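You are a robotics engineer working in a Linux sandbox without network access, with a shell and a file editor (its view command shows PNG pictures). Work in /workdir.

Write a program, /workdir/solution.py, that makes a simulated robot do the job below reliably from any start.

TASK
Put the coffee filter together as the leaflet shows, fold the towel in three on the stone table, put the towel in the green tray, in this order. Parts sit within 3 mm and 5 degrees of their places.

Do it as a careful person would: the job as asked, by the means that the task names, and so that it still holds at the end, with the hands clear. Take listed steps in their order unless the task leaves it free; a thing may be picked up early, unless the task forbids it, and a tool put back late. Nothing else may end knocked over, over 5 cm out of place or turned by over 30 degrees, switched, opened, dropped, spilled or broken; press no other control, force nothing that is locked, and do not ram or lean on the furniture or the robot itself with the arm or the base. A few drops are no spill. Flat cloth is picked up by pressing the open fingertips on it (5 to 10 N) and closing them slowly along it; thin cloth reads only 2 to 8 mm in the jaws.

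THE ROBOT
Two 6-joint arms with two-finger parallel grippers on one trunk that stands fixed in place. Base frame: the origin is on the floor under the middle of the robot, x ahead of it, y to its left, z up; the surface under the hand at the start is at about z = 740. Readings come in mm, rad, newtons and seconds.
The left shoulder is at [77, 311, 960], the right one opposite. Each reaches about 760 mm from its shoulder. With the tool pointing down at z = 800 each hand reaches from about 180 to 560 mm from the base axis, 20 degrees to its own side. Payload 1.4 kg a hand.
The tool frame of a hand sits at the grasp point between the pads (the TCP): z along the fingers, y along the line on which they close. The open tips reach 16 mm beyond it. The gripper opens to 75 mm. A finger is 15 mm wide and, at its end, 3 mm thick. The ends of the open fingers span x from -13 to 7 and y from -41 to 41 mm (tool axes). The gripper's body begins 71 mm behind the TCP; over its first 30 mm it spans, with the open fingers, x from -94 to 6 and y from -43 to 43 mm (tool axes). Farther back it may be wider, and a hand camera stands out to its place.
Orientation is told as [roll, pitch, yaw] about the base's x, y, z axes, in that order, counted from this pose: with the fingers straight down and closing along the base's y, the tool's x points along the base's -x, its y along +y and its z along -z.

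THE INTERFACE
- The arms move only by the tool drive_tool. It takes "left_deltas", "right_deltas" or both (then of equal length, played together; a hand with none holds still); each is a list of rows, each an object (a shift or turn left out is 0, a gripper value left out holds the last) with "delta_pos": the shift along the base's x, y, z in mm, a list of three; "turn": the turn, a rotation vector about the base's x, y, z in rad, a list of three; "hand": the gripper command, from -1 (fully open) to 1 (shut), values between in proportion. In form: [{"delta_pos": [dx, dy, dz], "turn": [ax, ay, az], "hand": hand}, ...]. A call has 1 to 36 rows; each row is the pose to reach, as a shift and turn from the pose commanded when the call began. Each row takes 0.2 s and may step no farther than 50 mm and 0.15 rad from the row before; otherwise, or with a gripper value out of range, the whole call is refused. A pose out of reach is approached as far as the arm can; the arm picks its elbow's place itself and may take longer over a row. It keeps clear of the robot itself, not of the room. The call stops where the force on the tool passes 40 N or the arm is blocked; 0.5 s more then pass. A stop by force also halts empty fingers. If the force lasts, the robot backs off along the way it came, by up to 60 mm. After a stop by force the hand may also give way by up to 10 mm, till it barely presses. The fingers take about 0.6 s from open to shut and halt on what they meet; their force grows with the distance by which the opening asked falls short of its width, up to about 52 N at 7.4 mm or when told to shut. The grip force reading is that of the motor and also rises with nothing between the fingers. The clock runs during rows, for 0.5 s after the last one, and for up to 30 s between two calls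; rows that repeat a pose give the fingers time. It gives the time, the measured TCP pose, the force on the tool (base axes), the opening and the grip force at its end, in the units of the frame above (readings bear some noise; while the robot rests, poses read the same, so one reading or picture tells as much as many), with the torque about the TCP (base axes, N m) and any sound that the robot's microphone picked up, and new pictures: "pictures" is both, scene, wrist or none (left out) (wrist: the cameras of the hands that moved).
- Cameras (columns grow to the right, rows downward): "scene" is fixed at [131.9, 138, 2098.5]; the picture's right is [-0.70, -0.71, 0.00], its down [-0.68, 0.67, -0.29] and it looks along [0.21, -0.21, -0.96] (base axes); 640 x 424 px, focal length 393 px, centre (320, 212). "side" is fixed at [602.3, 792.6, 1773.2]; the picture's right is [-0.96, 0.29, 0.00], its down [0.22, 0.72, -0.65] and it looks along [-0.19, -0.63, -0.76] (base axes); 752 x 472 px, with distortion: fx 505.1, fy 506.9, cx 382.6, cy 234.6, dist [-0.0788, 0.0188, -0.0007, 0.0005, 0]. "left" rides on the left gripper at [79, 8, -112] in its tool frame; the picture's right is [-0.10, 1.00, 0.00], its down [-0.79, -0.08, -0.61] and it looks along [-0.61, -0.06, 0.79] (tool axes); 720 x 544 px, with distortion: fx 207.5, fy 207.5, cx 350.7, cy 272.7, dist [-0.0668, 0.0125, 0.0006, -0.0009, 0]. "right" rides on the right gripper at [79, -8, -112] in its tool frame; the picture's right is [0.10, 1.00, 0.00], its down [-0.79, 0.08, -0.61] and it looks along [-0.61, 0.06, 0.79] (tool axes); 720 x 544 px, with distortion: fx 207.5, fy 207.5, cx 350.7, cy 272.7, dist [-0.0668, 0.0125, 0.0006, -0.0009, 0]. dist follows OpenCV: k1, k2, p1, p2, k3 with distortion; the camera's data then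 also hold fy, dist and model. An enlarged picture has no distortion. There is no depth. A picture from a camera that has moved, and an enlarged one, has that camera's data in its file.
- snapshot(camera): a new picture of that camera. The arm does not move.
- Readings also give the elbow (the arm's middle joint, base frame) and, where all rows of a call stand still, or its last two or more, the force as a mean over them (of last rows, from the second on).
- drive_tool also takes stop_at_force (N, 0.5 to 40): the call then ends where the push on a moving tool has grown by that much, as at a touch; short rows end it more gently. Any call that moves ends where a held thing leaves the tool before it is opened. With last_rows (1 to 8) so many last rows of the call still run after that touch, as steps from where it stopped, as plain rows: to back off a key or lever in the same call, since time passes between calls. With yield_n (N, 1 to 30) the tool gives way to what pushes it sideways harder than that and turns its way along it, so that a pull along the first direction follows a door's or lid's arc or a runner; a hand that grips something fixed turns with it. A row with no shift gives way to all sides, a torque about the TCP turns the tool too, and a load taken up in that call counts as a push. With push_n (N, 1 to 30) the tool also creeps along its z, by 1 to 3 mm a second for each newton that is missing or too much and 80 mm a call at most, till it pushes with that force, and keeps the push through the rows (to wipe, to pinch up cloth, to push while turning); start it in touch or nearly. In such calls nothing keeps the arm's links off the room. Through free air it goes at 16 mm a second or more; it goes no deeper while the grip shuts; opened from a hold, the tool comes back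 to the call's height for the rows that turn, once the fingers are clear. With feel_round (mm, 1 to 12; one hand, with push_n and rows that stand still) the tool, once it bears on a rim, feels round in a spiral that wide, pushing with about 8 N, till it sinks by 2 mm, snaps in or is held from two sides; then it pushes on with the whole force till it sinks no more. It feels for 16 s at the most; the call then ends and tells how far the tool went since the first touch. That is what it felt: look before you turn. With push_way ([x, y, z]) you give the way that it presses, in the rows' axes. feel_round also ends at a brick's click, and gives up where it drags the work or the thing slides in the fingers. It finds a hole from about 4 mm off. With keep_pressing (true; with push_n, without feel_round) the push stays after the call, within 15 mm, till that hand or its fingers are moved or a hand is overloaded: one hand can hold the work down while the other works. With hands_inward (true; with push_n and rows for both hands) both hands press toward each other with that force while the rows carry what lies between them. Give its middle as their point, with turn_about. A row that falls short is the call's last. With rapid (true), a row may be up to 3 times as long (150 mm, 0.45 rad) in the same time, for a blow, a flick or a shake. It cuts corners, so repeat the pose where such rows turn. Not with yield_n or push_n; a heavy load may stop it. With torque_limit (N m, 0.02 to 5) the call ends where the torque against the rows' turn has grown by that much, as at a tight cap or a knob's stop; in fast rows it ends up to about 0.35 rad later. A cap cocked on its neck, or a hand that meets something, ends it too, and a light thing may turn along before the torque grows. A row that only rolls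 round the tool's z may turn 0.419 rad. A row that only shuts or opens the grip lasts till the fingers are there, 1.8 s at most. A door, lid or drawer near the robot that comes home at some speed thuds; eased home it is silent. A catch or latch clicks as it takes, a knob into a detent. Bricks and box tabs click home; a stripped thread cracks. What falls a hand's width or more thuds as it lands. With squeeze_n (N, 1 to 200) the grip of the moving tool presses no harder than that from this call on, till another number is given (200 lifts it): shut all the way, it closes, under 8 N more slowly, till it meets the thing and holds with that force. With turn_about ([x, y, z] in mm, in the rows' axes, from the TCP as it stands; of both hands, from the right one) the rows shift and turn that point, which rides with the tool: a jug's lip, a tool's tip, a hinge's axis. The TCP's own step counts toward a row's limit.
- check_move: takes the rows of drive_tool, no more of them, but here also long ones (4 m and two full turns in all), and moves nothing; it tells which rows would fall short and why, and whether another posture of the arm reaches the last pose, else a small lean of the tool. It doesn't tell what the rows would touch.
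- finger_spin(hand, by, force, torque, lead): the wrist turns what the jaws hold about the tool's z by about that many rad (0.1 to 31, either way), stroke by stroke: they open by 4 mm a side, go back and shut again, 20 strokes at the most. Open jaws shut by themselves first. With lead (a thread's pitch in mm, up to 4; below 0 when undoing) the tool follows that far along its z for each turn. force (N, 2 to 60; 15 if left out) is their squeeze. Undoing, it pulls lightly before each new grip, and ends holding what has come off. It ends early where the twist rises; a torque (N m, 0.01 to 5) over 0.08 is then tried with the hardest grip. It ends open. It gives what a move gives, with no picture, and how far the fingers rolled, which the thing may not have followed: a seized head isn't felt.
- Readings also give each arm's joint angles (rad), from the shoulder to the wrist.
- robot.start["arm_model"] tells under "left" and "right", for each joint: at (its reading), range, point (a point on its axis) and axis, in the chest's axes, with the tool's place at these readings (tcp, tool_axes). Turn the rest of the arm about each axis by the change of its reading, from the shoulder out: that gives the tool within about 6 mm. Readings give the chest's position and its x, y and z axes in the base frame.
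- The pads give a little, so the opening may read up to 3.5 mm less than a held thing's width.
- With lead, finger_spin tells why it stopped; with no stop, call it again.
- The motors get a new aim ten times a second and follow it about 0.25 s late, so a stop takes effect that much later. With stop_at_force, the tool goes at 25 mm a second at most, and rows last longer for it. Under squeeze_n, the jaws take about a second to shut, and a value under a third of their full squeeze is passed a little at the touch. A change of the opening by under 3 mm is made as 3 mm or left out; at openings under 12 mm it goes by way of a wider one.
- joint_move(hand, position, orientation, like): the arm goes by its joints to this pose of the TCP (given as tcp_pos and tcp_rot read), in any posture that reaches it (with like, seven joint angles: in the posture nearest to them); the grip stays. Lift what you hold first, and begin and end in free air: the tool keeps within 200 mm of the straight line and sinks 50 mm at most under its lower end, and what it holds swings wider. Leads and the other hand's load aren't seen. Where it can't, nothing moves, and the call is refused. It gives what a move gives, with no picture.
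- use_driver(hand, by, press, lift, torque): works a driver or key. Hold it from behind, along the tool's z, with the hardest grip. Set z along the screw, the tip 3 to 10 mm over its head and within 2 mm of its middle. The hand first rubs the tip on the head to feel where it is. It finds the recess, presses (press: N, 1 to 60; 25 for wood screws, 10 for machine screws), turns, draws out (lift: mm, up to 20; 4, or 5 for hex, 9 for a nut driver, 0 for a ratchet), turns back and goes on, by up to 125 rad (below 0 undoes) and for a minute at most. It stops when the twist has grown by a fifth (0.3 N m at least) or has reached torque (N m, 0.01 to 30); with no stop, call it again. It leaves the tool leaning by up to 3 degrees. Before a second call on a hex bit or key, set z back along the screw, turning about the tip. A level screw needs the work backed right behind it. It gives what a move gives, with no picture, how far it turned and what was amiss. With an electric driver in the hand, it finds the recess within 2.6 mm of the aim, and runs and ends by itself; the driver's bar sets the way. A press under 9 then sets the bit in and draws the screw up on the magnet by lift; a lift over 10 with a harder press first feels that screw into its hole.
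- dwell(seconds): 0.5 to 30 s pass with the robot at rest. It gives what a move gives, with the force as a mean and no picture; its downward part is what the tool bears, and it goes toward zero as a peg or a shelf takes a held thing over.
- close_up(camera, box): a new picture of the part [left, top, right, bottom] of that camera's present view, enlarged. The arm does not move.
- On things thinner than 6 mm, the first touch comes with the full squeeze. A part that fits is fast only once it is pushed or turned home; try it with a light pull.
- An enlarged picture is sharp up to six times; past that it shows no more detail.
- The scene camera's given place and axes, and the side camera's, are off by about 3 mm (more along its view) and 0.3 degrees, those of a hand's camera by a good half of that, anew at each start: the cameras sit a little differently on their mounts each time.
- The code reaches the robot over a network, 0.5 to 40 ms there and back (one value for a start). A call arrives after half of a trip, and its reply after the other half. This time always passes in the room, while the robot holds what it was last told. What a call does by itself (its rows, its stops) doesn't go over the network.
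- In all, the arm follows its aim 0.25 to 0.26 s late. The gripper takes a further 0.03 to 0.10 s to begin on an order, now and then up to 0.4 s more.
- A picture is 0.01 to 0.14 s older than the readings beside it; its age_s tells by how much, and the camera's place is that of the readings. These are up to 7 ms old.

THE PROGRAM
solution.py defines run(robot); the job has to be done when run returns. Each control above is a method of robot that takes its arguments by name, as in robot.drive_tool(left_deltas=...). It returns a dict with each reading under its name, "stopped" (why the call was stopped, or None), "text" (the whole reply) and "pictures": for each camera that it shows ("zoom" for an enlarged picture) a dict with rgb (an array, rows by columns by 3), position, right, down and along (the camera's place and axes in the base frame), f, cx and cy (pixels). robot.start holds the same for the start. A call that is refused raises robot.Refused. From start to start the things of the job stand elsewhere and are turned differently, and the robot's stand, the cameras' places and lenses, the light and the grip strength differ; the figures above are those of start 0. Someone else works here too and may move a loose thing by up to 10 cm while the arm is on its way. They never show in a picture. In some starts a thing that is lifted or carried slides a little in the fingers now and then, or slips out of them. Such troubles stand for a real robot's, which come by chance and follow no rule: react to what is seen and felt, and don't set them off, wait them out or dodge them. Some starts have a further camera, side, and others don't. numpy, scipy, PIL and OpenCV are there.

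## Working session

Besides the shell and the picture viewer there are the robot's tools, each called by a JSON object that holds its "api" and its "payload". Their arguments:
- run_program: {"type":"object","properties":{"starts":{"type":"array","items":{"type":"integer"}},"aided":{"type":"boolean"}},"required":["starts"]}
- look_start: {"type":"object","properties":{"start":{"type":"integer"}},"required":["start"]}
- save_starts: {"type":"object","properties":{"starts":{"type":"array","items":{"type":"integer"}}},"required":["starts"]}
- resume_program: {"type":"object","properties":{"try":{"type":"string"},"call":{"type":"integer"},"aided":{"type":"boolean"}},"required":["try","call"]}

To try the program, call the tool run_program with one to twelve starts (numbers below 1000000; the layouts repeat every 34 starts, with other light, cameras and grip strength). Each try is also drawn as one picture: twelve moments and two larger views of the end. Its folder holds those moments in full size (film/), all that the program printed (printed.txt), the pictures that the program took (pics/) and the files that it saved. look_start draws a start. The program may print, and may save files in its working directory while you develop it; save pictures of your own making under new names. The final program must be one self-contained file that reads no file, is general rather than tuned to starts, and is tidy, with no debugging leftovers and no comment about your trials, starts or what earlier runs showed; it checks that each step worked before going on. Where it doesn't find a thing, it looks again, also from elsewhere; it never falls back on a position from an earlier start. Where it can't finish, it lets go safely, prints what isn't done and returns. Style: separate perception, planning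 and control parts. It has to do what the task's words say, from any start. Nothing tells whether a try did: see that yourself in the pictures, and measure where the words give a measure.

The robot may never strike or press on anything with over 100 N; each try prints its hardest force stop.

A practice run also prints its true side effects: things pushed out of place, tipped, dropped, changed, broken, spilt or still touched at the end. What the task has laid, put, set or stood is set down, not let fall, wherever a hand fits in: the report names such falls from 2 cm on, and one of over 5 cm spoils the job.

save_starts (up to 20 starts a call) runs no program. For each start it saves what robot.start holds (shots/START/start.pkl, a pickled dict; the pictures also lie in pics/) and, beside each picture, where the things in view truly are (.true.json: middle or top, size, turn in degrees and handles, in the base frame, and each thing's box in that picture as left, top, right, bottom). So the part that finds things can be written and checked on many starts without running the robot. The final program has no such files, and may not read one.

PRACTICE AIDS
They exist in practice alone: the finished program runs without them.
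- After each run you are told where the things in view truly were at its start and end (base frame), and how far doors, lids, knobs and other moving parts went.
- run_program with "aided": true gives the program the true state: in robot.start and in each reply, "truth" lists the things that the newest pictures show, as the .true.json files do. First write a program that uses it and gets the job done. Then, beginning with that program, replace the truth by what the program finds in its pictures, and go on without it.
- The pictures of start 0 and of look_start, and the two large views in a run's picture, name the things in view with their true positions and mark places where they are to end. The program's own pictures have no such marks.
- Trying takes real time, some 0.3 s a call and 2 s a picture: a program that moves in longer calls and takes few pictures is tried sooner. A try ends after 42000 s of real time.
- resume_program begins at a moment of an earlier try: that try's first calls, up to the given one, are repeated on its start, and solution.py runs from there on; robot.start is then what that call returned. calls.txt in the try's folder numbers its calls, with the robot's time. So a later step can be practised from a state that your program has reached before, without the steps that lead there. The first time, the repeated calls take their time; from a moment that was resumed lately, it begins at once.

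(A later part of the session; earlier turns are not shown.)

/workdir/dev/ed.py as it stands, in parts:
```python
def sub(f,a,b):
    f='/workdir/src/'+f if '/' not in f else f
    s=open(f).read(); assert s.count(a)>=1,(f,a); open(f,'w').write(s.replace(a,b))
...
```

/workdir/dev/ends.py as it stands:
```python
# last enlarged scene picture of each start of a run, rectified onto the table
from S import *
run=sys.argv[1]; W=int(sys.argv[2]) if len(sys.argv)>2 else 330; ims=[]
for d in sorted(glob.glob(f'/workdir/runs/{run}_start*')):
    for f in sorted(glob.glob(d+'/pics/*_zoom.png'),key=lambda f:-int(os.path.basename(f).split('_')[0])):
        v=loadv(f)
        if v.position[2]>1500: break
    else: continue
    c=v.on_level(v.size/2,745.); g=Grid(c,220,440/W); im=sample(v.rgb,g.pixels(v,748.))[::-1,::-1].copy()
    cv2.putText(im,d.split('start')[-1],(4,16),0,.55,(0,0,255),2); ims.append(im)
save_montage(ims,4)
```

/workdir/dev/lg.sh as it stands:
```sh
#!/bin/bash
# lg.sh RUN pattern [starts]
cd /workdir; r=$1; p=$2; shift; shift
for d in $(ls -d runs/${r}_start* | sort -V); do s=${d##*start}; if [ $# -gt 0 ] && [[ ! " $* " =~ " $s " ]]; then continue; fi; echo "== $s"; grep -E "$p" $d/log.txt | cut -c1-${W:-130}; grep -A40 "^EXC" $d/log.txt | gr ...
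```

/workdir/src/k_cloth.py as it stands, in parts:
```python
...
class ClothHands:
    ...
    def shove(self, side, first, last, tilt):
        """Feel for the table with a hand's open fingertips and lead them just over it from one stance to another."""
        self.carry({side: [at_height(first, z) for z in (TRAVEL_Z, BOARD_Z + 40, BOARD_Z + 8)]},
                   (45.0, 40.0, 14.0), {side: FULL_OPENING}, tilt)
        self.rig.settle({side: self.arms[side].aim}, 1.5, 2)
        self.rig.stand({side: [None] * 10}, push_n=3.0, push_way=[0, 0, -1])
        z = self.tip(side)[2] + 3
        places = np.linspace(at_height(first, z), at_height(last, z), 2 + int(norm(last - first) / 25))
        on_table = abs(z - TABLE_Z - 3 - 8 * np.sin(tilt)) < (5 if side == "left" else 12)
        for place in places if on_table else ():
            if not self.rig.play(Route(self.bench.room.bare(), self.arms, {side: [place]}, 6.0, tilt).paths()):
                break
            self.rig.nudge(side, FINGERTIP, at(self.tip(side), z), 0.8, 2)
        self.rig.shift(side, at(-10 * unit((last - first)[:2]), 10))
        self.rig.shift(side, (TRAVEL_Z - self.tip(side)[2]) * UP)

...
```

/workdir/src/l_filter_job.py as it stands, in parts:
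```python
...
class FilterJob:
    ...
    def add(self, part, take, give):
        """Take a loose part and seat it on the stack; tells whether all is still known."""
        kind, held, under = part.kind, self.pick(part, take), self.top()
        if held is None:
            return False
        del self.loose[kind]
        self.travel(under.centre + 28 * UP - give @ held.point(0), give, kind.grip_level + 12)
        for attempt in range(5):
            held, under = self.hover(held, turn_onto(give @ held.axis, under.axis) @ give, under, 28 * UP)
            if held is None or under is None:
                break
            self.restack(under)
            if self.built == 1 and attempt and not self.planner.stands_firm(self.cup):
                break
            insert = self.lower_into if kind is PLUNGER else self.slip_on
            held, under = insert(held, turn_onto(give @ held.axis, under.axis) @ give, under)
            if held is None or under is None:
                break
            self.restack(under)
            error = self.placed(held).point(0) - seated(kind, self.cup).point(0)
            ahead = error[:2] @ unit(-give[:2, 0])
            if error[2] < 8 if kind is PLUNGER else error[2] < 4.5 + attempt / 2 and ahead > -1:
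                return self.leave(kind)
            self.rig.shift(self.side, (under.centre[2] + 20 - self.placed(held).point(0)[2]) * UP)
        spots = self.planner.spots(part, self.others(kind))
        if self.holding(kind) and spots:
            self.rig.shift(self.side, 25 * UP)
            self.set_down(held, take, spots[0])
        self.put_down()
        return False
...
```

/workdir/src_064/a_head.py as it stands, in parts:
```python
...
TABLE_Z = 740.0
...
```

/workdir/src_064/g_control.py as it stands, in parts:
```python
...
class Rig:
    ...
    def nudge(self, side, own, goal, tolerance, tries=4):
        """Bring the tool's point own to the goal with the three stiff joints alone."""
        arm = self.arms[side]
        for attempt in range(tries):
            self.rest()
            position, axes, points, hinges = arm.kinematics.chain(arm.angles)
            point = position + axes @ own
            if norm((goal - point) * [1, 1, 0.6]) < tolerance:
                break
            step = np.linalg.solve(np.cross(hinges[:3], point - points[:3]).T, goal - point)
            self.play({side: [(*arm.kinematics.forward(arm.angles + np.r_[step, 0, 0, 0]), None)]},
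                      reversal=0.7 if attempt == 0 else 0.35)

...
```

```bash
cd /workdir/dev; cat ed.py; cat > /tmp/p.py <<'E'
from ed import *
sub('k_cloth.py',"""        on_table = abs(z - TABLE_Z - 3 - 8 * np.sin(tilt)) < (5 if side == "left" else 12)
""","""        on_table = abs(z - TABLE_Z - 8 * np.sin(tilt)) < 11
""")
sub('g_control.py',"for attempt in range(tries):","for count in range(tries):")
sub('g_control.py',"0.7 if attempt == 0 else 0.35","0.35 if count else 0.7")
sub('l_filter_job.py',"for attempt in range(5):","for misses in range(5):")
sub('l_filter_job.py',"self.built == 1 and attempt and","self.built == 1 and misses and")
sub('l_filter_job.py',"4.5 + attempt / 2","4.5 + misses / 2")
E
PYTHONPATH=.:$PYTHONPATH python3 /tmp/p.py; ./mk.sh harness.py cl0.py cl1.py fl.py tw.py e20.py; python3 undefined.py; grep -n attempt ../src/*.py
```

```text
def sub(f,a,b):
    f='/workdir/src/'+f if '/' not in f else f
    s=open(f).read(); assert s.count(a)>=1,(f,a); open(f,'w').write(s.replace(a,b))
def between(f,a,b,new):
    f='/workdir/src/'+f if '/' not in f else f
    s=open(f).read(); i=s.index(a); j=s.index(b,i) if b else len(s); open(f,'w').write(s[:i]+new+s[j:])
name draw_cloth 3226
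attrs {'co_name': 3313, 'ModuleType': 3091, 'f_code': 3313, 'mid': 3126, 'snapshot': 3167, 'dwell': 1833, 'drive_tool': 1889, 'format_exc': 3350, 'check_move': 1959, 'extract_tb': 3272}
../src/n_run.py:5:def attempt(step, task):
../src/n_run.py:19:    if attempt(bench.calibrate, whole_task):
../src/n_run.py:21:        if attempt(coffee_filter.run, whole_task):
../src/n_run.py:23:            attempt(towel.run, towel_task)
../src/n_run.py:24:            attempt(towel.return_board, "put the board back in its place")
../src/n_run.py:25:            attempt(coffee_filter.confirm, "keep the coffee filter together")
../src/n_run.py:26:    attempt(bench.park, "draw the hands back")
```

{"api": "run_program", "payload": {"starts": [270,116,238,240,242,244,246,248,250,265,267,269], "aided": true}}

```text
start 270: the program ran to its end; ended at 3200 s after 1956 calls; force stops 3, the hardest at 56 N; side effects: checked towel is still touched; picture: runs/068_start270/film.png
truly, at the start (base frame, mm): plain filter cup middle [718.0, -186.0, 775.0], turned 18.0 degrees; pierced filter chamber middle [506.0, -131.0, 782.0], turned 25.0 degrees; filter plunger middle [444.0, -28.0, 770.0], turned 42.0 degrees; filter lid middle [596.0, -161.0, 761.0], turned 41.0 degrees; towel middle [334.0, -346.0, 768.0], its own corners [[361.0, -383.0, 741.0], [281.0, -419.0, 741.0], [308.0, -426.0, 763.0], [321.0, -259.0, 791.0]], 17% lying open; stone table top [456.0, -456.0, 740.0], turned -135.0 degrees; towel tray top [141.0, -505.0, 744.0], turned -123.0 degrees; green tray middle [141.0, -505.0, 751.0], turned -123.0 degrees; coffee filter board middle [573.0, -135.0, 744.0], turned -139.0 degrees
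truly, at the end (base frame, mm): plain filter cup middle [594.0, 86.0, 777.0], turned -109.0 degrees; pierced filter chamber middle [593.0, 86.0, 833.0], turned 28.0 degrees; filter plunger middle [593.0, 87.0, 831.0], turned 36.0 degrees; filter lid middle [593.0, 86.0, 873.0], turned 55.0 degrees; towel middle [369.0, -298.0, 746.0], its own corners [[394.0, -501.0, 744.0], [545.0, -370.0, 741.0], [340.0, -81.0, 741.0], [233.0, -175.0, 775.0]], 70% lying open; stone table top [456.0, -456.0, 740.0], turned -135.0 degrees; towel tray top [142.0, -500.0, 744.0], turned -122.0 degrees; green tray middle [142.0, -500.0, 751.0], turned -122.0 degrees; coffee filter leaflet middle [762.0, -490.0, 873.0], turned -133.0 degrees

start 116: the program ran to its end; ended at 2245 s after 1442 calls; force stops 0; side effects: towel tray was pushed out of place; picture: runs/068_start116/film.png
truly, at the start (base frame, mm): plain filter cup middle [322.0, -41.0, 777.0], turned 1.0 degrees; pierced filter chamber middle [556.0, -161.0, 782.0], turned -131.0 degrees; filter plunger middle [375.0, 34.0, 773.0], turned 134.0 degrees; filter lid middle [451.0, -129.0, 761.0], turned 45.0 degrees; towel middle [319.0, -360.0, 762.0], its own corners [[338.0, -398.0, 741.0], [236.0, -412.0, 741.0], [274.0, -429.0, 776.0], [438.0, -299.0, 741.0]], 21% lying open; stone table top [350.0, -421.0, 740.0], turned -135.0 degrees; towel tray top [35.0, -461.0, 744.0], turned -134.0 degrees; green tray middle [35.0, -461.0, 751.0], turned -134.0 degrees; coffee filter leaflet middle [662.0, -494.0, 873.0], turned -129.0 degrees; coffee filter board middle [426.0, -105.0, 744.0], turned -135.0 degrees
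truly, at the end (base frame, mm): plain filter cup middle [316.0, -35.0, 777.0], turned -3.0 degrees; pierced filter chamber middle [315.0, -34.0, 833.0], turned -110.0 degrees; filter plunger middle [314.0, -36.0, 831.0], turned 160.0 degrees; filter lid middle [316.0, -34.0, 873.0], turned 62.0 degrees; towel middle [155.0, -573.0, 748.0], its own corners [[303.0, -636.0, 756.0], [104.0, -459.0, 747.0], [34.0, -491.0, 777.0], [188.0, -692.0, 753.0]], 34% lying open; stone table top [350.0, -421.0, 740.0], turned -135.0 degrees; towel tray top [155.0, -572.0, 744.0], turned -134.0 degrees; green tray middle [155.0, -572.0, 751.0], turned -134.0 degrees; coffee filter board middle [421.0, -108.0, 744.0], turned -134.0 degrees

start 238: the program ran to its end; ended at 740 s after 585 calls; force stops 0; side effects: none; picture: runs/068_start238/film.png
truly, at the start (base frame, mm): plain filter cup middle [513.0, 236.0, 777.0], turned -84.0 degrees; pierced filter chamber middle [397.0, 287.0, 779.0], turned 83.0 degrees; filter plunger middle [232.0, 169.0, 773.0], turned 129.0 degrees; filter lid middle [407.0, 206.0, 761.0], turned 90.0 degrees; towel middle [470.0, -72.0, 768.0], its own corners [[510.0, -87.0, 741.0], [473.0, -181.0, 741.0], [502.0, -144.0, 776.0], [420.0, -24.0, 743.0]], 16% lying open; stone table top [545.0, -100.0, 740.0], turned -90.0 degrees; towel tray top [346.0, -455.0, 744.0], turned -83.0 degrees; coffee filter board middle [372.0, 206.0, 744.0], turned -90.0 degrees; green tray middle [346.0, -455.0, 751.0], turned -83.0 degrees
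truly, at the end (base frame, mm): plain filter cup middle [473.0, 236.0, 777.0], turned -85.0 degrees; pierced filter chamber middle [472.0, 236.0, 833.0], turned 86.0 degrees; filter plunger middle [473.0, 234.0, 831.0], turned -156.0 degrees; filter lid middle [472.0, 236.0, 873.0], turned 61.0 degrees; towel middle [351.0, -457.0, 747.0], its own corners [[494.0, -511.0, 747.0], [233.0, -526.0, 747.0], [203.0, -406.0, 745.0], [482.0, -373.0, 745.0]], 38% lying open; stone table top [545.0, -100.0, 740.0], turned -90.0 degrees; towel tray top [346.0, -453.0, 744.0], turned -82.0 degrees; green tray middle [346.0, -453.0, 751.0], turned -82.0 degrees; coffee filter board middle [372.0, 205.0, 744.0], turned -90.0 degrees

start 240: the program ran to its end; ended at 760 s after 599 calls; force stops 0; side effects: none; picture: runs/068_start240/film.png
truly, at the start (base frame, mm): plain filter cup middle [568.0, 279.0, 775.0], turned -71.0 degrees; pierced filter chamber middle [372.0, 250.0, 782.0], turned 91.0 degrees; filter plunger middle [272.0, 287.0, 773.0], turned 126.0 degrees; filter lid middle [468.0, 202.0, 761.0], turned 41.0 degrees; towel middle [516.0, -14.0, 763.0], its own corners [[558.0, -32.0, 741.0], [512.0, -128.0, 741.0], [546.0, -94.0, 769.0], [583.0, 88.0, 741.0]], 22% lying open; stone table top [595.0, -50.0, 740.0], turned -90.0 degrees; towel tray top [386.0, -386.0, 744.0], turned -93.0 degrees; coffee filter board middle [407.0, 251.0, 744.0], turned -89.0 degrees; green tray middle [386.0, -386.0, 751.0], turned -93.0 degrees
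truly, at the end (base frame, mm): plain filter cup middle [468.0, 281.0, 777.0], turned -95.0 degrees; pierced filter chamber middle [468.0, 281.0, 833.0], turned 98.0 degrees; filter plunger middle [466.0, 280.0, 831.0], turned 175.0 degrees; filter lid middle [468.0, 281.0, 873.0], turned 85.0 degrees; towel middle [401.0, -383.0, 747.0], its own corners [[517.0, -479.0, 754.0], [248.0, -427.0, 763.0], [266.0, -308.0, 746.0], [543.0, -325.0, 754.0]], 38% lying open; stone table top [595.0, -50.0, 740.0], turned -90.0 degrees; towel tray top [383.0, -386.0, 744.0], turned -93.0 degrees; green tray middle [383.0, -386.0, 751.0], turned -93.0 degrees; coffee filter board middle [407.0, 251.0, 744.0], turned -89.0 degrees

start 242: the program ran to its end; ended at 2102 s after 1360 calls; force stops 1, the hardest at 45 N; side effects: none; picture: runs/068_start242/film.png
truly, at the start (base frame, mm): plain filter cup middle [577.0, 276.0, 777.0], turned -28.0 degrees; pierced filter chamber middle [318.0, 240.0, 782.0], turned -114.0 degrees; filter plunger middle [294.0, 323.0, 773.0], turned -167.0 degrees; filter lid middle [466.0, 300.0, 761.0], turned 93.0 degrees; towel middle [499.0, -58.0, 761.0], its own corners [[565.0, -69.0, 741.0], [538.0, -157.0, 741.0], [508.0, -147.0, 765.0], [416.0, 2.0, 741.0]], 23% lying open; stone table top [595.0, -50.0, 740.0], turned -90.0 degrees; towel tray top [393.0, -372.0, 744.0], turned -97.0 degrees; coffee filter board middle [431.0, 298.0, 744.0], turned -87.0 degrees; green tray middle [393.0, -372.0, 751.0], turned -97.0 degrees
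truly, at the end (base frame, mm): plain filter cup middle [394.0, 303.0, 777.0], turned -25.0 degrees; pierced filter chamber middle [394.0, 304.0, 833.0], turned -103.0 degrees; filter plunger middle [392.0, 304.0, 831.0], turned 151.0 degrees; filter lid middle [394.0, 304.0, 873.0], turned 59.0 degrees; towel middle [371.0, -356.0, 753.0], its own corners [[220.0, -323.0, 769.0], [450.0, -252.0, 741.0], [511.0, -463.0, 765.0], [264.0, -445.0, 772.0]], 43% lying open; stone table top [595.0, -50.0, 740.0], turned -90.0 degrees; towel tray top [396.0, -371.0, 744.0], turned -96.0 degrees; green tray middle [396.0, -371.0, 751.0], turned -96.0 degrees; coffee filter board middle [431.0, 298.0, 744.0], turned -87.0 degrees

start 244: the program ran to its end; ended at 1033 s after 743 calls; force stops 0; side effects: none; picture: runs/068_start244/film.png
truly, at the start (base frame, mm): plain filter cup middle [526.0, 247.0, 777.0], turned 80.0 degrees; pierced filter chamber middle [490.0, 342.0, 782.0], turned -136.0 degrees; filter plunger middle [354.0, 368.0, 771.0], turned -172.0 degrees; filter lid middle [339.0, 243.0, 761.0], turned 72.0 degrees; towel middle [379.0, 31.0, 763.0], its own corners [[433.0, 37.0, 741.0], [444.0, -79.0, 741.0], [394.0, -71.0, 754.0], [272.0, 73.0, 741.0]], 25% lying open; stone table top [595.0, 0.0, 740.0], turned -90.0 degrees; towel tray top [435.0, -289.0, 744.0], turned -85.0 degrees; coffee filter board middle [453.0, 300.0, 744.0], turned -86.0 degrees; green tray middle [435.0, -289.0, 751.0], turned -85.0 degrees
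truly, at the end (base frame, mm): plain filter cup middle [502.0, 343.0, 777.0], turned 92.0 degrees; pierced filter chamber middle [502.0, 342.0, 833.0], turned -143.0 degrees; filter plunger middle [502.0, 342.0, 831.0], turned -177.0 degrees; filter lid middle [502.0, 342.0, 873.0], turned 88.0 degrees; towel middle [437.0, -287.0, 749.0], its own corners [[298.0, -363.0, 755.0], [569.0, -344.0, 755.0], [577.0, -216.0, 745.0], [294.0, -243.0, 745.0]], 35% lying open; stone table top [595.0, 0.0, 740.0], turned -90.0 degrees; towel tray top [434.0, -289.0, 744.0], turned -85.0 degrees; green tray middle [434.0, -289.0, 751.0], turned -85.0 degrees; coffee filter board middle [453.0, 300.0, 744.0], turned -86.0 degrees

start 246: the program ran to its end; ended at 1022 s after 710 calls; force stops 0; side effects: none; picture: runs/068_start246/film.png
truly, at the start (base frame, mm): plain filter cup middle [592.0, 291.0, 775.0], turned -130.0 degrees; pierced filter chamber middle [322.0, 299.0, 782.0], turned -100.0 degrees; filter plunger middle [340.0, 187.0, 773.0], turned -34.0 degrees; filter lid middle [496.0, 195.0, 760.0], turned -77.0 degrees; towel middle [377.0, -43.0, 763.0], its own corners [[439.0, -45.0, 741.0], [417.0, -132.0, 741.0], [411.0, -130.0, 741.0], [278.0, -28.0, 741.0]], 20% lying open; stone table top [595.0, -50.0, 740.0], turned -90.0 degrees; towel tray top [418.0, -310.0, 744.0], turned -82.0 degrees; coffee filter board middle [436.0, 255.0, 744.0], turned -80.0 degrees; green tray middle [418.0, -310.0, 751.0], turned -82.0 degrees
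truly, at the end (base frame, mm): plain filter cup middle [463.0, 274.0, 777.0], turned -168.0 degrees; pierced filter chamber middle [462.0, 274.0, 833.0], turned -102.0 degrees; filter plunger middle [461.0, 273.0, 831.0], turned -14.0 degrees; filter lid middle [463.0, 274.0, 873.0], turned -67.0 degrees; towel middle [426.0, -307.0, 749.0], its own corners [[573.0, -352.0, 761.0], [301.0, -395.0, 756.0], [279.0, -252.0, 745.0], [561.0, -229.0, 746.0]], 36% lying open; stone table top [595.0, -50.0, 740.0], turned -90.0 degrees; towel tray top [415.0, -310.0, 744.0], turned -82.0 degrees; green tray middle [415.0, -310.0, 751.0], turned -82.0 degrees; coffee filter board middle [436.0, 255.0, 744.0], turned -80.0 degrees

start 248: the program ran to its end; ended at 1964 s after 1257 calls; force stops 0; side effects: none; picture: runs/068_start248/film.png
truly, at the start (base frame, mm): plain filter cup middle [511.0, 220.0, 777.0], turned -24.0 degrees; pierced filter chamber middle [294.0, 216.0, 782.0], turned -155.0 degrees; filter plunger middle [509.0, 129.0, 771.0], turned 77.0 degrees; filter lid middle [414.0, 207.0, 761.0], turned 88.0 degrees; towel middle [448.0, -122.0, 766.0], its own corners [[490.0, -137.0, 741.0], [479.0, -233.0, 741.0], [466.0, -190.0, 757.0], [443.0, 1.0, 741.0]], 18% lying open; stone table top [545.0, -100.0, 740.0], turned -90.0 degrees; towel tray top [386.0, -439.0, 744.0], turned -103.0 degrees; coffee filter board middle [379.0, 208.0, 744.0], turned -92.0 degrees; green tray middle [386.0, -439.0, 751.0], turned -103.0 degrees
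truly, at the end (base frame, mm): plain filter cup middle [486.0, 236.0, 777.0], turned -23.0 degrees; pierced filter chamber middle [484.0, 236.0, 833.0], turned -111.0 degrees; filter plunger middle [485.0, 235.0, 831.0], turned 87.0 degrees; filter lid middle [484.0, 236.0, 873.0], turned 73.0 degrees; towel middle [380.0, -442.0, 749.0], its own corners [[244.0, -475.0, 745.0], [475.0, -545.0, 758.0], [540.0, -424.0, 745.0], [267.0, -351.0, 745.0]], 35% lying open; stone table top [545.0, -100.0, 740.0], turned -90.0 degrees; towel tray top [391.0, -443.0, 744.0], turned -103.0 degrees; coffee filter board middle [379.0, 208.0, 744.0], turned -92.0 degrees; green tray middle [391.0, -443.0, 751.0], turned -103.0 degrees

start 250: the program ran to its end; ended at 1694 s after 1045 calls; force stops 0; side effects: none; picture: runs/068_start250/film.png
truly, at the start (base frame, mm): plain filter cup middle [502.0, 265.0, 777.0], turned 50.0 degrees; pierced filter chamber middle [341.0, 327.0, 782.0], turned 78.0 degrees; filter plunger middle [239.0, 368.0, 773.0], turned 149.0 degrees; filter lid middle [492.0, 373.0, 758.0], turned -17.0 degrees; towel middle [447.0, -10.0, 764.0], its own corners [[492.0, -22.0, 741.0], [464.0, -126.0, 741.0], [477.0, -89.0, 764.0], [478.0, 102.0, 741.0]], 21% lying open; stone table top [545.0, 0.0, 740.0], turned -90.0 degrees; towel tray top [337.0, -246.0, 744.0], turned -89.0 degrees; coffee filter board middle [375.0, 320.0, 744.0], turned -102.0 degrees; green tray middle [337.0, -246.0, 751.0], turned -89.0 degrees
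truly, at the end (base frame, mm): plain filter cup middle [432.0, 314.0, 777.0], turned 57.0 degrees; pierced filter chamber middle [431.0, 314.0, 833.0], turned 71.0 degrees; filter plunger middle [431.0, 313.0, 831.0], turned 59.0 degrees; filter lid middle [432.0, 314.0, 873.0], turned -27.0 degrees; towel middle [342.0, -246.0, 748.0], its own corners [[205.0, -307.0, 760.0], [476.0, -297.0, 752.0], [481.0, -186.0, 745.0], [201.0, -188.0, 745.0]], 34% lying open; stone table top [545.0, 0.0, 740.0], turned -90.0 degrees; towel tray top [337.0, -243.0, 744.0], turned -89.0 degrees; coffee filter board middle [375.0, 320.0, 744.0], turned -102.0 degrees; green tray middle [337.0, -243.0, 751.0], turned -89.0 degrees

start 265: the program ran to its end; ended at 765 s after 590 calls; force stops 0; side effects: none; picture: runs/068_start265/film.png
truly, at the start (base frame, mm): plain filter cup middle [561.0, 306.0, 777.0], turned 25.0 degrees; pierced filter chamber middle [379.0, 333.0, 779.0], turned 113.0 degrees; filter plunger middle [323.0, 207.0, 773.0], turned 38.0 degrees; filter lid middle [463.0, 280.0, 761.0], turned 111.0 degrees; towel middle [450.0, -65.0, 763.0], its own corners [[494.0, -65.0, 741.0], [452.0, -147.0, 741.0], [484.0, -141.0, 759.0], [450.0, 40.0, 741.0]], 20% lying open; stone table top [595.0, -50.0, 740.0], turned -90.0 degrees; towel tray top [430.0, -336.0, 744.0], turned -86.0 degrees; coffee filter board middle [430.0, 267.0, 744.0], turned -69.0 degrees; green tray middle [430.0, -336.0, 751.0], turned -86.0 degrees
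truly, at the end (base frame, mm): plain filter cup middle [394.0, 255.0, 777.0], turned 98.0 degrees; pierced filter chamber middle [393.0, 255.0, 833.0], turned 98.0 degrees; filter plunger middle [391.0, 254.0, 831.0], turned 52.0 degrees; filter lid middle [393.0, 255.0, 873.0], turned 50.0 degrees; towel middle [410.0, -343.0, 748.0], its own corners [[543.0, -411.0, 746.0], [312.0, -405.0, 747.0], [266.0, -307.0, 745.0], [509.0, -306.0, 746.0]], 36% lying open; stone table top [595.0, -50.0, 740.0], turned -90.0 degrees; towel tray top [431.0, -334.0, 744.0], turned -85.0 degrees; coffee filter board middle [430.0, 267.0, 744.0], turned -69.0 degrees; green tray middle [431.0, -334.0, 751.0], turned -85.0 degrees

start 267: the program ran to its end; ended at 549 s after 422 calls; force stops 0; side effects: none; picture: runs/068_start267/film.png
truly, at the start (base frame, mm): plain filter cup middle [311.0, 141.0, 774.0], turned -83.0 degrees; pierced filter chamber middle [217.0, 187.0, 780.0], turned -128.0 degrees; filter plunger middle [274.0, 278.0, 773.0], turned -76.0 degrees; filter lid middle [416.0, 215.0, 761.0], turned 87.0 degrees; towel middle [447.0, -99.0, 768.0], its own corners [[491.0, -118.0, 741.0], [443.0, -190.0, 741.0], [477.0, -168.0, 778.0], [369.0, 13.0, 759.0]], 18% lying open; stone table top [545.0, -100.0, 740.0], turned -90.0 degrees; towel tray top [374.0, -399.0, 744.0], turned -98.0 degrees; coffee filter board middle [381.0, 217.0, 744.0], turned -93.0 degrees; green tray middle [374.0, -399.0, 751.0], turned -98.0 degrees
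truly, at the end (base frame, mm): plain filter cup middle [342.0, 242.0, 777.0], turned -62.0 degrees; pierced filter chamber middle [343.0, 242.0, 833.0], turned -111.0 degrees; filter plunger middle [342.0, 240.0, 831.0], turned -140.0 degrees; filter lid middle [344.0, 241.0, 873.0], turned 56.0 degrees; towel middle [381.0, -404.0, 748.0], its own corners [[531.0, -361.0, 748.0], [258.0, -328.0, 755.0], [230.0, -449.0, 753.0], [500.0, -496.0, 755.0]], 37% lying open; stone table top [545.0, -100.0, 740.0], turned -90.0 degrees; towel tray top [378.0, -401.0, 744.0], turned -97.0 degrees; green tray middle [378.0, -401.0, 751.0], turned -97.0 degrees; coffee filter board middle [382.0, 217.0, 744.0], turned -93.0 degrees

start 269: the program ran to its end; ended at 905 s after 655 calls; force stops 0; side effects: none; picture: runs/068_start269/film.png
truly, at the start (base frame, mm): plain filter cup middle [572.0, 208.0, 775.0], turned 61.0 degrees; pierced filter chamber middle [388.0, 262.0, 782.0], turned 98.0 degrees; filter plunger middle [293.0, 330.0, 770.0], turned 46.0 degrees; filter lid middle [553.0, 316.0, 761.0], turned 171.0 degrees; towel middle [422.0, -11.0, 764.0], its own corners [[471.0, -48.0, 741.0], [484.0, -121.0, 741.0], [467.0, -86.0, 773.0], [439.0, 106.0, 741.0]], 21% lying open; stone table top [595.0, -50.0, 740.0], turned -90.0 degrees; towel tray top [403.0, -341.0, 744.0], turned -94.0 degrees; green tray middle [403.0, -341.0, 751.0], turned -94.0 degrees; coffee filter board middle [423.0, 267.0, 744.0], turned -82.0 degrees
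truly, at the end (base frame, mm): plain filter cup middle [467.0, 275.0, 777.0], turned 68.0 degrees; pierced filter chamber middle [467.0, 275.0, 833.0], turned 105.0 degrees; filter plunger middle [467.0, 274.0, 831.0], turned 4.0 degrees; filter lid middle [467.0, 275.0, 873.0], turned -170.0 degrees; towel middle [389.0, -344.0, 749.0], its own corners [[232.0, -396.0, 753.0], [503.0, -421.0, 745.0], [539.0, -285.0, 745.0], [259.0, -274.0, 746.0]], 38% lying open; stone table top [595.0, -50.0, 740.0], turned -90.0 degrees; towel tray top [401.0, -338.0, 744.0], turned -93.0 degrees; green tray middle [401.0, -338.0, 751.0], turned -93.0 degrees; coffee filter board middle [423.0, 267.0, 744.0], turned -82.0 degrees
```

```bash
cd /workdir/dev; python3 ends.py 068; W=230 ./lg.sh 068 '^(TROUBLE|PACKET|TRAY|SHOVE|FILTERFAIL|DONE|EXC|Not done|SystemError)' 242 116 270
```

```text
== 116
SHOVE #229-249 right [[335, -140], [518, 24]] tilt 0.35 ([426.0, -105.0], -135.0, [-118, -26], 873.0) -> ([445.0, -86.0], -135.0, [-123, -16], 873.0)
SHOVE #250-288 right [[353, -119], [518, 24]] tilt 0.35 ([445.0, -86.0], -135.0, [-123, -16], 873.0) -> ([590.0, 43.0], -135.0, [-126, -21], 873.0)
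TROUBLE #457 the hands have no room to lay the towel run>from_both_hands>lift>go>first_fit
PACKET #992 t1553 flaw 33 true [ 9  9  5 19] hems 282 261 294 x 136 out 410 at [-17 373] z 22
PACKET #1186 t1894 flaw 29 true [11 28 14 26] hems 271 267 291 x 131 out 438 at [-24 380] z 22
TRAY #1186-1199 off [-1 -4] turn 1 z 751.0 True
PACKET #1207 t1933 flaw 29 true [11 28 14 26] hems 271 267 291 x 131 out 169 at [ 43 192] z 22
PACKET #1228 t1966 flaw 31 true [10 30 17 25] hems 270 267 292 x 131 out 156 at [ 46 181] z 24
PACKET #1251 t2004 flaw 52 true [ 7 38 19 29] hems 267 252 295 x 133 out -17 at [ 4 -4] z 38
TRAY #1251-1264 off [-1  1] turn 0 z 751.0 True
TROUBLE #1270 no hand can take the towel where it lies run>from_table>first_pinch
TROUBLE #1277 no hand can take the towel where it lies run>from_table>first_pinch
TROUBLE #1284 no hand can take the towel where it lies run>from_table>first_pinch
TROUBLE #1291 no hand can take the towel where it lies run>from_table>first_pinch
TROUBLE #1298 no hand can take the towel where it lies run>from_table>first_pinch
TROUBLE #1305 no hand can take the towel where it lies run>from_table>first_pinch
TROUBLE #1312 no hand can take the towel where it lies run>from_table>first_pinch
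TROUBLE #1319 no hand can take the towel where it lies run>from_table>first_pinch
TROUBLE #1326 no hand can take the towel where it lies run>from_table>first_pinch
TROUBLE #1333 no hand can take the towel where it lies run>from_table>first_pinch
TROUBLE #1340 no hand can take the towel where it lies run>from_table>first_pinch
TROUBLE #1347 no hand can take the towel where it lies run>from_table>first_pinch
Not done: fold the towel and put it in the tray. Reason: no hand can take the towel where it lies.
SHOVE #1350-1375 left [[645, 173], [578, 113]] tilt 0.45 ([590.0, 43.0], -135.0, [-126, -21], 873.0) -> ([552.0, 4.0], -130.0, [-128, -21], 873.0)
SHOVE #1376-1406 left [[623, 111], [555, 52]] tilt 0.45 ([552.0, 4.0], -130.0, [-128, -21], 873.0) -> ([495.0, -28.0], -145.0, [-126, -20], 873.0)
SHOVE #1407-1436 right [[542, 51], [447, -28]] tilt 0.45 ([495.0, -28.0], -145.0, [-126, -20], 873.0) -> ([421.0, -108.0], -134.0, [-126, -19], 873.0)
DONE t2244 towel 2028
== 242
PACKET #456 t577 flaw 3 true [3 5 2 4] hems 280 277 286 x 129 out 423 at [-67 372] z 9
TRAY #456-469 off [-1  2] turn 1 z 751.0 True
PACKET #473 t605 flaw 3 true [3 5 2 4] hems 280 277 284 x 129 out 157 at [  0 182] z 9
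PACKET #494 t637 flaw 8 true [5 9 8 8] hems 283 269 277 x 136 out 162 at [  3 180] z 21
PACKET #517 t676 flaw 34 true [20 15 15 16] hems 269 277 290 x 162 out -2 at [17  1] z 21
TRAY #517-530 off [-3  0] turn 1 z 751.0 True
PACKET #1213 t1869 flaw 23 true [16  8 10 20] hems 279 256 289 x 151 out 395 at [-50 342] z 32
TRAY #1213-1226 off [-1  1] turn -0 z 751.0 True
PACKET #1230 t1897 flaw 23 true [16  8 10 20] hems 279 256 290 x 151 out 180 at [  0 193] z 32
PACKET #1252 t1936 flaw 97 true [ 4 44 50 32] hems 267 240 274 x 225 out 38 at [-13 -10] z 30
TRAY #1252-1265 off [0 0] turn 1 z 751.0 True
TROUBLE #1271 no hand can take the towel where it lies run>from_table>first_pinch
TROUBLE #1278 no hand can take the towel where it lies run>from_table>first_pinch
TROUBLE #1285 no hand can take the towel where it lies run>from_table>first_pinch
TROUBLE #1292 no hand can take the towel where it lies run>from_table>first_pinch
TROUBLE #1299 no hand can take the towel where it lies run>from_table>first_pinch
TROUBLE #1306 no hand can take the towel where it lies run>from_table>first_pinch
TROUBLE #1313 no hand can take the towel where it lies run>from_table>first_pinch
TROUBLE #1320 no hand can take the towel where it lies run>from_table>first_pinch
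TROUBLE #1327 no hand can take the towel where it lies run>from_table>first_pinch
TROUBLE #1334 no hand can take the towel where it lies run>from_table>first_pinch
TROUBLE #1341 no hand can take the towel where it lies run>from_table>first_pinch
TROUBLE #1348 no hand can take the towel where it lies run>from_table>first_pinch
TROUBLE #1355 no hand can take the towel where it lies run>from_table>first_pinch
Not done: fold the towel and put it in the tray. Reason: no hand can take the towel where it lies.
DONE t2102 towel 1784
== 270
SHOVE #483-522 right [[492, -177], [575, -9]] tilt 0.45 ([573.0, -135.0], -139.0, [-98, 14], 873.0) -> ([645.0, 1.0], -141.0, [-98, 13], 873.0)
TROUBLE #655 there is no clear way for the hands run>from_both_hands>change_hold>take>pinch>carry
TROUBLE #685 None 
TROUBLE #826 None 
TROUBLE #874 None 
TROUBLE #1013 None 
TROUBLE #1105 None 
TROUBLE #1303 None 
TROUBLE #1637 None 
TROUBLE #1777 the hands have no room to lay the towel run>from_both_hands>lift>go>first_fit
TROUBLE #1820 None 
EXC Traceback (most recent call last):
SystemError: time
run>run>run>attempt>run>dev_g>    if J.rig.robot.t>DEV.get('limit',1e9)+60: raise SystemError('time')>SystemError: time>
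```

View /workdir/dev/m.png

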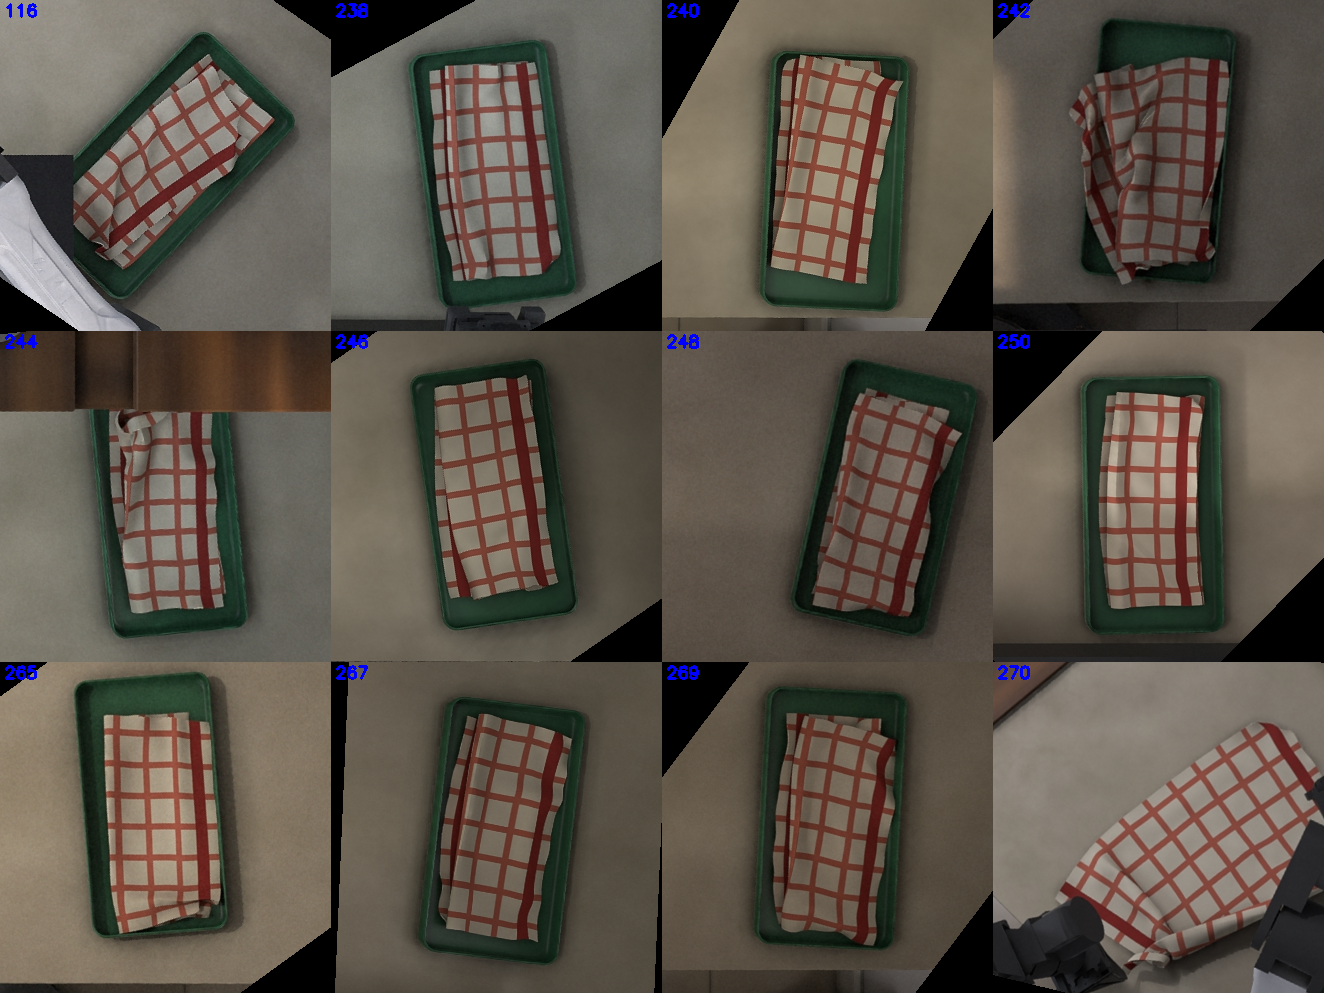

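```bash
cd /workdir; for s in 270 116 238 242 248 269; do grep -E '^#[0-9]+ t=' runs/068_start$s/log.txt | tail -1 | cut -c1-40; done; ls -ld --time-style=full-iso runs/068_start*/film.png | cut -c30-120; cat src/e_towel.py
```

```text
#1954 t=3199/8355 r[5] [386.9, -495.4, 9
#1442 t=2245/5017 r[9] [177.4, -334.1, 1
#585 t=740/1557 l[8] [180.9, 330.4, 1034
#1360 t=2102/5009 l[6] [173.7, 328.7, 10
#1257 t=1964/4480 l[9] [190.4, 328.8, 10
#655 t=905/1995 l[8] [180.7, 330.0, 1033
637 1970-01-01 00:00:00.000000000 +0000 runs/068_start116/film.png
244 1970-01-01 00:00:00.000000000 +0000 runs/068_start238/film.png
545 1970-01-01 00:00:00.000000000 +0000 runs/068_start240/film.png
441 1970-01-01 00:00:00.000000000 +0000 runs/068_start242/film.png
671 1970-01-01 00:00:00.000000000 +0000 runs/068_start244/film.png
485 1970-01-01 00:00:00.000000000 +0000 runs/068_start246/film.png
828 1970-01-01 00:00:00.000000000 +0000 runs/068_start248/film.png
177 1970-01-01 00:00:00.000000000 +0000 runs/068_start250/film.png
917 1970-01-01 00:00:00.000000000 +0000 runs/068_start265/film.png
556 1970-01-01 00:00:00.000000000 +0000 runs/068_start267/film.png
017 1970-01-01 00:00:00.000000000 +0000 runs/068_start269/film.png
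928 1970-01-01 00:00:00.000000000 +0000 runs/068_start270/film.png


# ======================================================================== perception: the towel

STRIPE_INSET, FIRST_LINES = 21.5, (52.0, 57.5)


def towel_pattern(a, b, first):
    """The towel's redness a mm in from a long edge and b mm in from a short one, given the first cross line."""
    lines = np.maximum(soft((4 - abs(wrap(a - 20, 40))) / 4), soft((4 - abs(wrap(b - first, 40))) / 4) * (b > 30))
    stripe = soft((7.5 - abs(b - STRIPE_INSET)) / 4)
    return np.maximum(0.52 * lines, stripe) * soft(a / 4) * soft(b / 4)


def redness(view, points, table=None):
    """How red the picture is at a map of points 1.5 mm apart, and the broad red faces, such as wood, left out of it."""
    colours = Colours(view, table, 1.0)
    red = sample((colours.red + 0.4 * colours.blue) * soft((colours.relative[..., 0] - 0.25) / 0.15),
                 view.pixels(points))
    wood = cv2.dilate(cv2.morphologyEx((red > 0.14).astype(np.uint8), cv2.MORPH_OPEN, disc(15)), disc(4))
    return np.where(wood, 0, red).astype(np.float32), wood > 0


def towel_mask(red, hidden=False):
    """The patch of a redness map that the towel's lines cover; hidden parts may join its pieces."""
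    lines = cv2.morphologyEx((red > 0.3).astype(np.uint8), cv2.MORPH_OPEN, np.ones((2, 2), np.uint8))
    closed = cv2.morphologyEx(np.pad(lines, 25), cv2.MORPH_CLOSE, disc(19))[25:-25, 25:-25] > 0
    pieces = [blob & closed for blob in blobs(closed | hidden)] + [closed & False]
    return ndimage.binary_fill_holes(max(pieces, key=lambda piece: red[piece].sum()))


def find_towel(view, middle, table, ignore):
    """The middle and the radius of the towel in a picture that may blur its lines, or None."""
    points = Grid(middle, 520, 1.5).points()
    points = points[towel_mask(1.8 * redness(view, at(points, TABLE_Z + 2), table)[0] * ~ignore(points))]
    if len(points) < 1500:
        return None
    middle, radius = cv2.minEnclosingCircle(points.astype(np.float32))
    return np.array(middle), radius


def hang_length(view, tip, table):
    """How far the towel hangs below the fingertips, in a picture from the side."""
    aside, drop = np.meshgrid(np.arange(-120, 121, 1.5), np.arange(0, 500, 1.5))
    points = at(tip[:2] + aside[..., None] * left_of(unit((tip - view.position)[:2])), tip[2] - drop)
    return float(drop[towel_mask(redness(view, points, table)[0])].max(initial=0))


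def steps_from(mask, cell):
    """For each cell of a mask, the length in cells of the way to it from one of them."""
    steps, reached = np.zeros(mask.shape), np.zeros(mask.shape, np.uint8)
    reached[cell] = 1
    kernels = [cv2.getStructuringElement(shape, (3, 3)) for shape in (cv2.MORPH_CROSS, cv2.MORPH_RECT)]
    for count in itertools.count(1):
        grown = cv2.dilate(reached, kernels[count % 2]) & mask
        if np.array_equal(grown, reached):
            return steps
        steps[grown > reached], reached = count, grown


class Edge:
    """A place on the towel's outline, with the way out of the cloth there.

    breadth tells how blunt the outline is. At the end of a stripe, corner tells how well the pattern fits
    that of a flat corner, body is the way from the short edge into the cloth, and cover is how far the table
    beyond it is hidden.
    """

    def __init__(self, point, outward, breadth=55.0, corner=0.0, body=None, layers=1):
        self.point, self.outward, self.breadth, self.layers = np.array(point, float), unit(outward), breadth, layers
        self.corner, self.body, self.cover = corner, body, 0.0

    @property
    def flat(self):
        return self.corner > 0.66


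class Stripe:
    """A visible piece of a dark stripe: its middle line, its ends on the outline, and the hidden lengths beyond it.

    An end next to something that hides the table counts only if it looks like a corner, and of a short stripe
    only the freer one does.
    """

    def __init__(self, line, ends):
        self.line, self.middle = line, line.mean(axis=0)
        self.direction = np.linalg.svd(line - self.middle, full_matrices=False)[2][0]
        along = np.sort((line - self.middle) @ self.direction)
        self.span, self.length, self.gap = along[[0, -1]], float(np.ptp(along)), float(np.diff(along).max())
        self.bend = float(np.percentile(abs((line - self.middle) @ left_of(self.direction)), 90))
        self.corners = [end for end in ends if end.corner > 0.8 or not end.cover]
        self.ends = [end for end in self.corners if self.length > 215 or end.cover == min(e.cover for e in ends)]
        self.hidden = [max(end.cover, 75) for end in ends if end not in self.ends]

    def is_whole(self):
        """Whether it runs straight across the towel, as far as it can be seen."""
        return (self.ends and len(self.ends + self.hidden) == 2 and self.bend < 16
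                and max(215 - sum(self.hidden), 70) < self.length < TOWEL_WIDTH + 20)


def joined(stripes):
    """The stripes that two pieces make up, as where an arm hides the middle."""
    for a, b in itertools.combinations(stripes, 2):
        apart = unit(a.middle - b.middle)
        ends = [end for stripe, way in ((a, apart), (b, -apart)) for end in stripe.corners if end.outward @ way > 0.95]
        if len(ends) == 2:
            yield Stripe(np.r_[a.line, b.line], ends)


class Hem:
    """A short edge that lies straight: a frame in its middle that points out of the cloth, and its visible corners.

    flaw is how much of its length is missing, as where a corner is turned over.
    """

    def __init__(self, stripe, cloth):
        outward = left_of(stripe.direction) * np.sign(left_of(stripe.direction) @ (stripe.middle - cloth.middle))
        frame = Rect(stripe.middle + STRIPE_INSET * outward, angle_of(outward), 0, 0)
        along, across = frame.local(cloth.points).T
        self.overhang, self.corners, sides, self.flaw = float(along.max()), {}, [], 0.0
        for end in stripe.ends:
            sign = np.sign(end.outward @ frame.across)
            sides.append(sign * np.max(sign * across[abs(along + 72) < 30], initial=0))
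            self.flaw += max(sign * (sides[-1] - frame.local(end.point)[1]) - 4, 0) + 10 * (not end.flat)
            self.corners[SIDES[int(sign < 0)]] = Edge(end.point, sign * frame.across, 55.0, end.corner, -outward)
        if len(sides) == 1:
            sides.append(sides[0] - np.sign(sides[0]) * TOWEL_WIDTH)
        self.flaw += max(TOWEL_WIDTH - 12 - np.ptp(sides), 0)
        self.frame = Rect(frame.point(0, np.mean(sides)), frame.angle, 0, np.ptp(sides))


class Cloth:
    """The towel as a picture shows it, mapped onto the table.

    ignore and hidden tell for points on the table where the towel cannot lie, and where it cannot be seen.
    """

    def __init__(self, view, middle, half, table, ignore, hidden):
        self.grid = Grid(middle, half, 1.5)
        points = self.grid.points()
        (red, wood), ignored = redness(view, at(points, TABLE_Z + 2), table), ignore(points)
        self.red, self.hidden = red * ~ignored, hidden(points) | ~view.sees(at(points, TABLE_Z), 3)
        self.mask = towel_mask(self.red, self.hidden)
        self.hidden |= wood & (cv2.dilate(ignored.astype(np.uint8), disc(12)) == 0)
        self.points, self.area = points[self.mask], self.mask.sum() * self.grid.step ** 2
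        self.stripes, self.corners, self.tips, self.hems = [], [], [], []
        if self.area > 3000:
            self.middle = self.points.mean(axis=0)
            self.stripes = [self.stripe_along(line) for line in self.dark_lines()]
            self.corners = [end for stripe in self.stripes for end in stripe.corners if end.flat or end.breadth < 60]
            self.stripes = list(joined(self.stripes)) + self.stripes
            self.hems = [Hem(stripe, self) for stripe in self.stripes if stripe.is_whole()]
            self.tips = self.outline_tips()

    def is_whole(self):
        """Whether all of the outline is in view."""
        unseen = np.pad(self.hidden[1:-1, 1:-1], 1, constant_values=True)
        return not (cv2.dilate(self.mask.astype(np.uint8), disc(6)) & unseen).any()

    def fold_flaw(self):
        """By how many mm the outline and the upper stripe miss those of the towel folded in three."""
        box, flaws = self.box(), [np.inf]
        for stripe in self.stripes:
            ends = abs(box.local(stripe.middle + np.outer(stripe.span, stripe.direction)))
            misses = np.linalg.norm(ends - [box.length / 2 - 6, box.width / 2 - STRIPE_INSET], axis=1)
            flaws.append(max(misses.max() - 6, (stripe.gap - 20) / 3, (box.length - stripe.length) / 2 - 12))
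        return max(box.length - TOWEL_WIDTH - 6, 2 * (TOWEL_WIDTH - 5 - box.length), abs(box.width - THIRD) - 2,
                   box.width - self.area / box.length - 10, min(flaws))

    def breadth_toward(self, direction):
        """How broad the towel's end is that points this way."""
        along = self.points @ direction
        return np.ptp(self.points[along > along.max() - 60] @ left_of(direction)) if self.tips else 0.0

    def box(self):
        """The smallest rectangle round the towel."""
        middle, size, angle = cv2.minAreaRect(self.points.astype(np.float32))
        return Rect(middle, np.radians(angle) + np.pi / 2 * (size[1] > size[0]), max(size), min(size))

    def values(self, image, xy):
        xy = np.asarray(xy, float)
        return sample(image.astype(np.float32), self.grid.cells(xy.reshape(-1, xy.shape[-2], 2))).reshape(xy.shape[:-1])

    def dark_lines(self):
        """The middle line of each visible piece of the dark stripes."""
        dark = cv2.morphologyEx((self.mask & (self.red > 0.76)).astype(np.uint8), cv2.MORPH_OPEN, disc(1))
        for piece in blobs(dark):
            window = ndimage.find_objects(piece.astype(int))[0]
            mask, xy = piece[window].astype(np.uint8), self.grid.points()[window]
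            if mask.sum() * self.grid.step ** 2 < 220:
                break
            steps = steps_from(mask, tuple(np.argwhere(mask)[0]))
            steps = steps_from(mask, np.unravel_index(steps.argmax(), steps.shape)) // 4
            line = np.array([xy[(steps == k) & (mask > 0)].mean(axis=0) for k in range(int(steps.max()) + 1)])
            if len(line) >= 6:
                yield line[2:-2]
            else:
                middle = xy[mask > 0].mean(axis=0)
                yield middle + np.outer([-1, 1], np.linalg.svd(xy[mask > 0] - middle, full_matrices=False)[2][0])

    def stripe_along(self, line):
        points, ends = [line], []
        for path in (line, line[::-1]):
            outward = unit(path[0] - path[min(8, len(path) - 1)])
            ray = path[0] + np.outer(np.arange(160), outward)
            dark, rim = np.argmax(self.values(self.red, ray) < 0.55), np.argmin(self.values(self.mask, ray) > 0.5)
            points.append(ray[[dark]])
            if rim - dark < (75 if len(line) > 25 else 25):
                ends.append(self.corner_at(ray[dark if rim - dark < 8 else rim - 2], outward))
                if self.values(self.hidden, ray[:rim + 20]).any():
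                    ends[-1].cover = self.values(self.hidden, ray[dark:]).sum()
        return Stripe(np.concatenate(points), ends)

    def near(self, point):
        """The cloth round a point, and how broad it is there."""
        points = self.points[np.linalg.norm(self.points - point, axis=1) < 45]
        return points, len(points) * self.grid.step ** 2 / 45

    def pattern_fit(self, point, outward, size):
        """How well a square of this size fits a corner's pattern, with the stripe ending at the point.

        Also gives the side of the stripe on which the cloth then lies.
        """
        a, b = (v.ravel() for v in np.meshgrid(np.arange(3.0, size, 2.5), np.r_[3:11:2.5, 33:size:2.5]))
        patterns = np.array([unit(red - red.mean()) for red in (towel_pattern(a, b, first) for first in FIRST_LINES)])
        poses = list(itertools.product((1, -1), np.arange(-0.2, 0.21, 3.5 / size), (-4, -2, 0, 2, 4), (-2, 0, 2)))
        hand, turn, inward, aside = np.array(poses, float).T[..., None]
        out = heading(angle_of(outward) + turn)
        xy = point - out * (a + inward)[..., None] + left_of(out) * (hand * (b - STRIPE_INSET + aside))[..., None]
        red = np.minimum(self.values(self.red, xy), 0.6)
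        red -= red.mean(axis=1, keepdims=True)
        scores = (red @ patterns.T).max(axis=1) / (np.linalg.norm(red, axis=1) + 0.2)
        return float(scores.max()), left_of(outward) * hand[scores.argmax(), 0]

    def corner_at(self, point, outward):
        return Edge(point, outward, max(self.near(point)[1], 40), *self.pattern_fit(point, outward, 68))

    def uncovered(self, corner):
        """How far the pattern runs on from a corner unbroken by another layer, from 0 to 1."""
        return self.pattern_fit(corner.point, corner.outward, 130)[0]

    def corner_near(self, point):
        """The corner that was seen at this point before, or None."""
        corners = [end for stripe in self.stripes for end in stripe.corners
                   if norm(end.point - point) < (70 if end in self.corners else 35)]
        return max(corners, key=lambda edge: edge.corner - norm(edge.point - point) / 200, default=None)

    def tip(self, direction):
        """The place that stands out farthest this way: a flat corner if one lies there."""
        point = self.points[np.argmax(self.points @ direction)]
        corners = [edge for edge in self.corners if edge.flat and norm(edge.point - point) < 42]
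        if corners:
            return max(corners, key=lambda edge: edge.corner)
        points, breadth = self.near(point)
        return Edge(point, point - points.mean(axis=0), breadth)

    def outline_tips(self):
        """The places that stand out farthest, all round, as far as they are in plain view."""
        tips = []
        for tip in map(self.tip, heading(np.arange(16) * np.pi / 8)):
            in_view = tip.flat or not self.values(self.hidden, tip.point + 15 * heading(np.arange(8) * np.pi / 4)).any()
            if in_view and all(norm(tip.point - other.point) > 35 for other in tips):
                tips.append(tip)
        return tips
```

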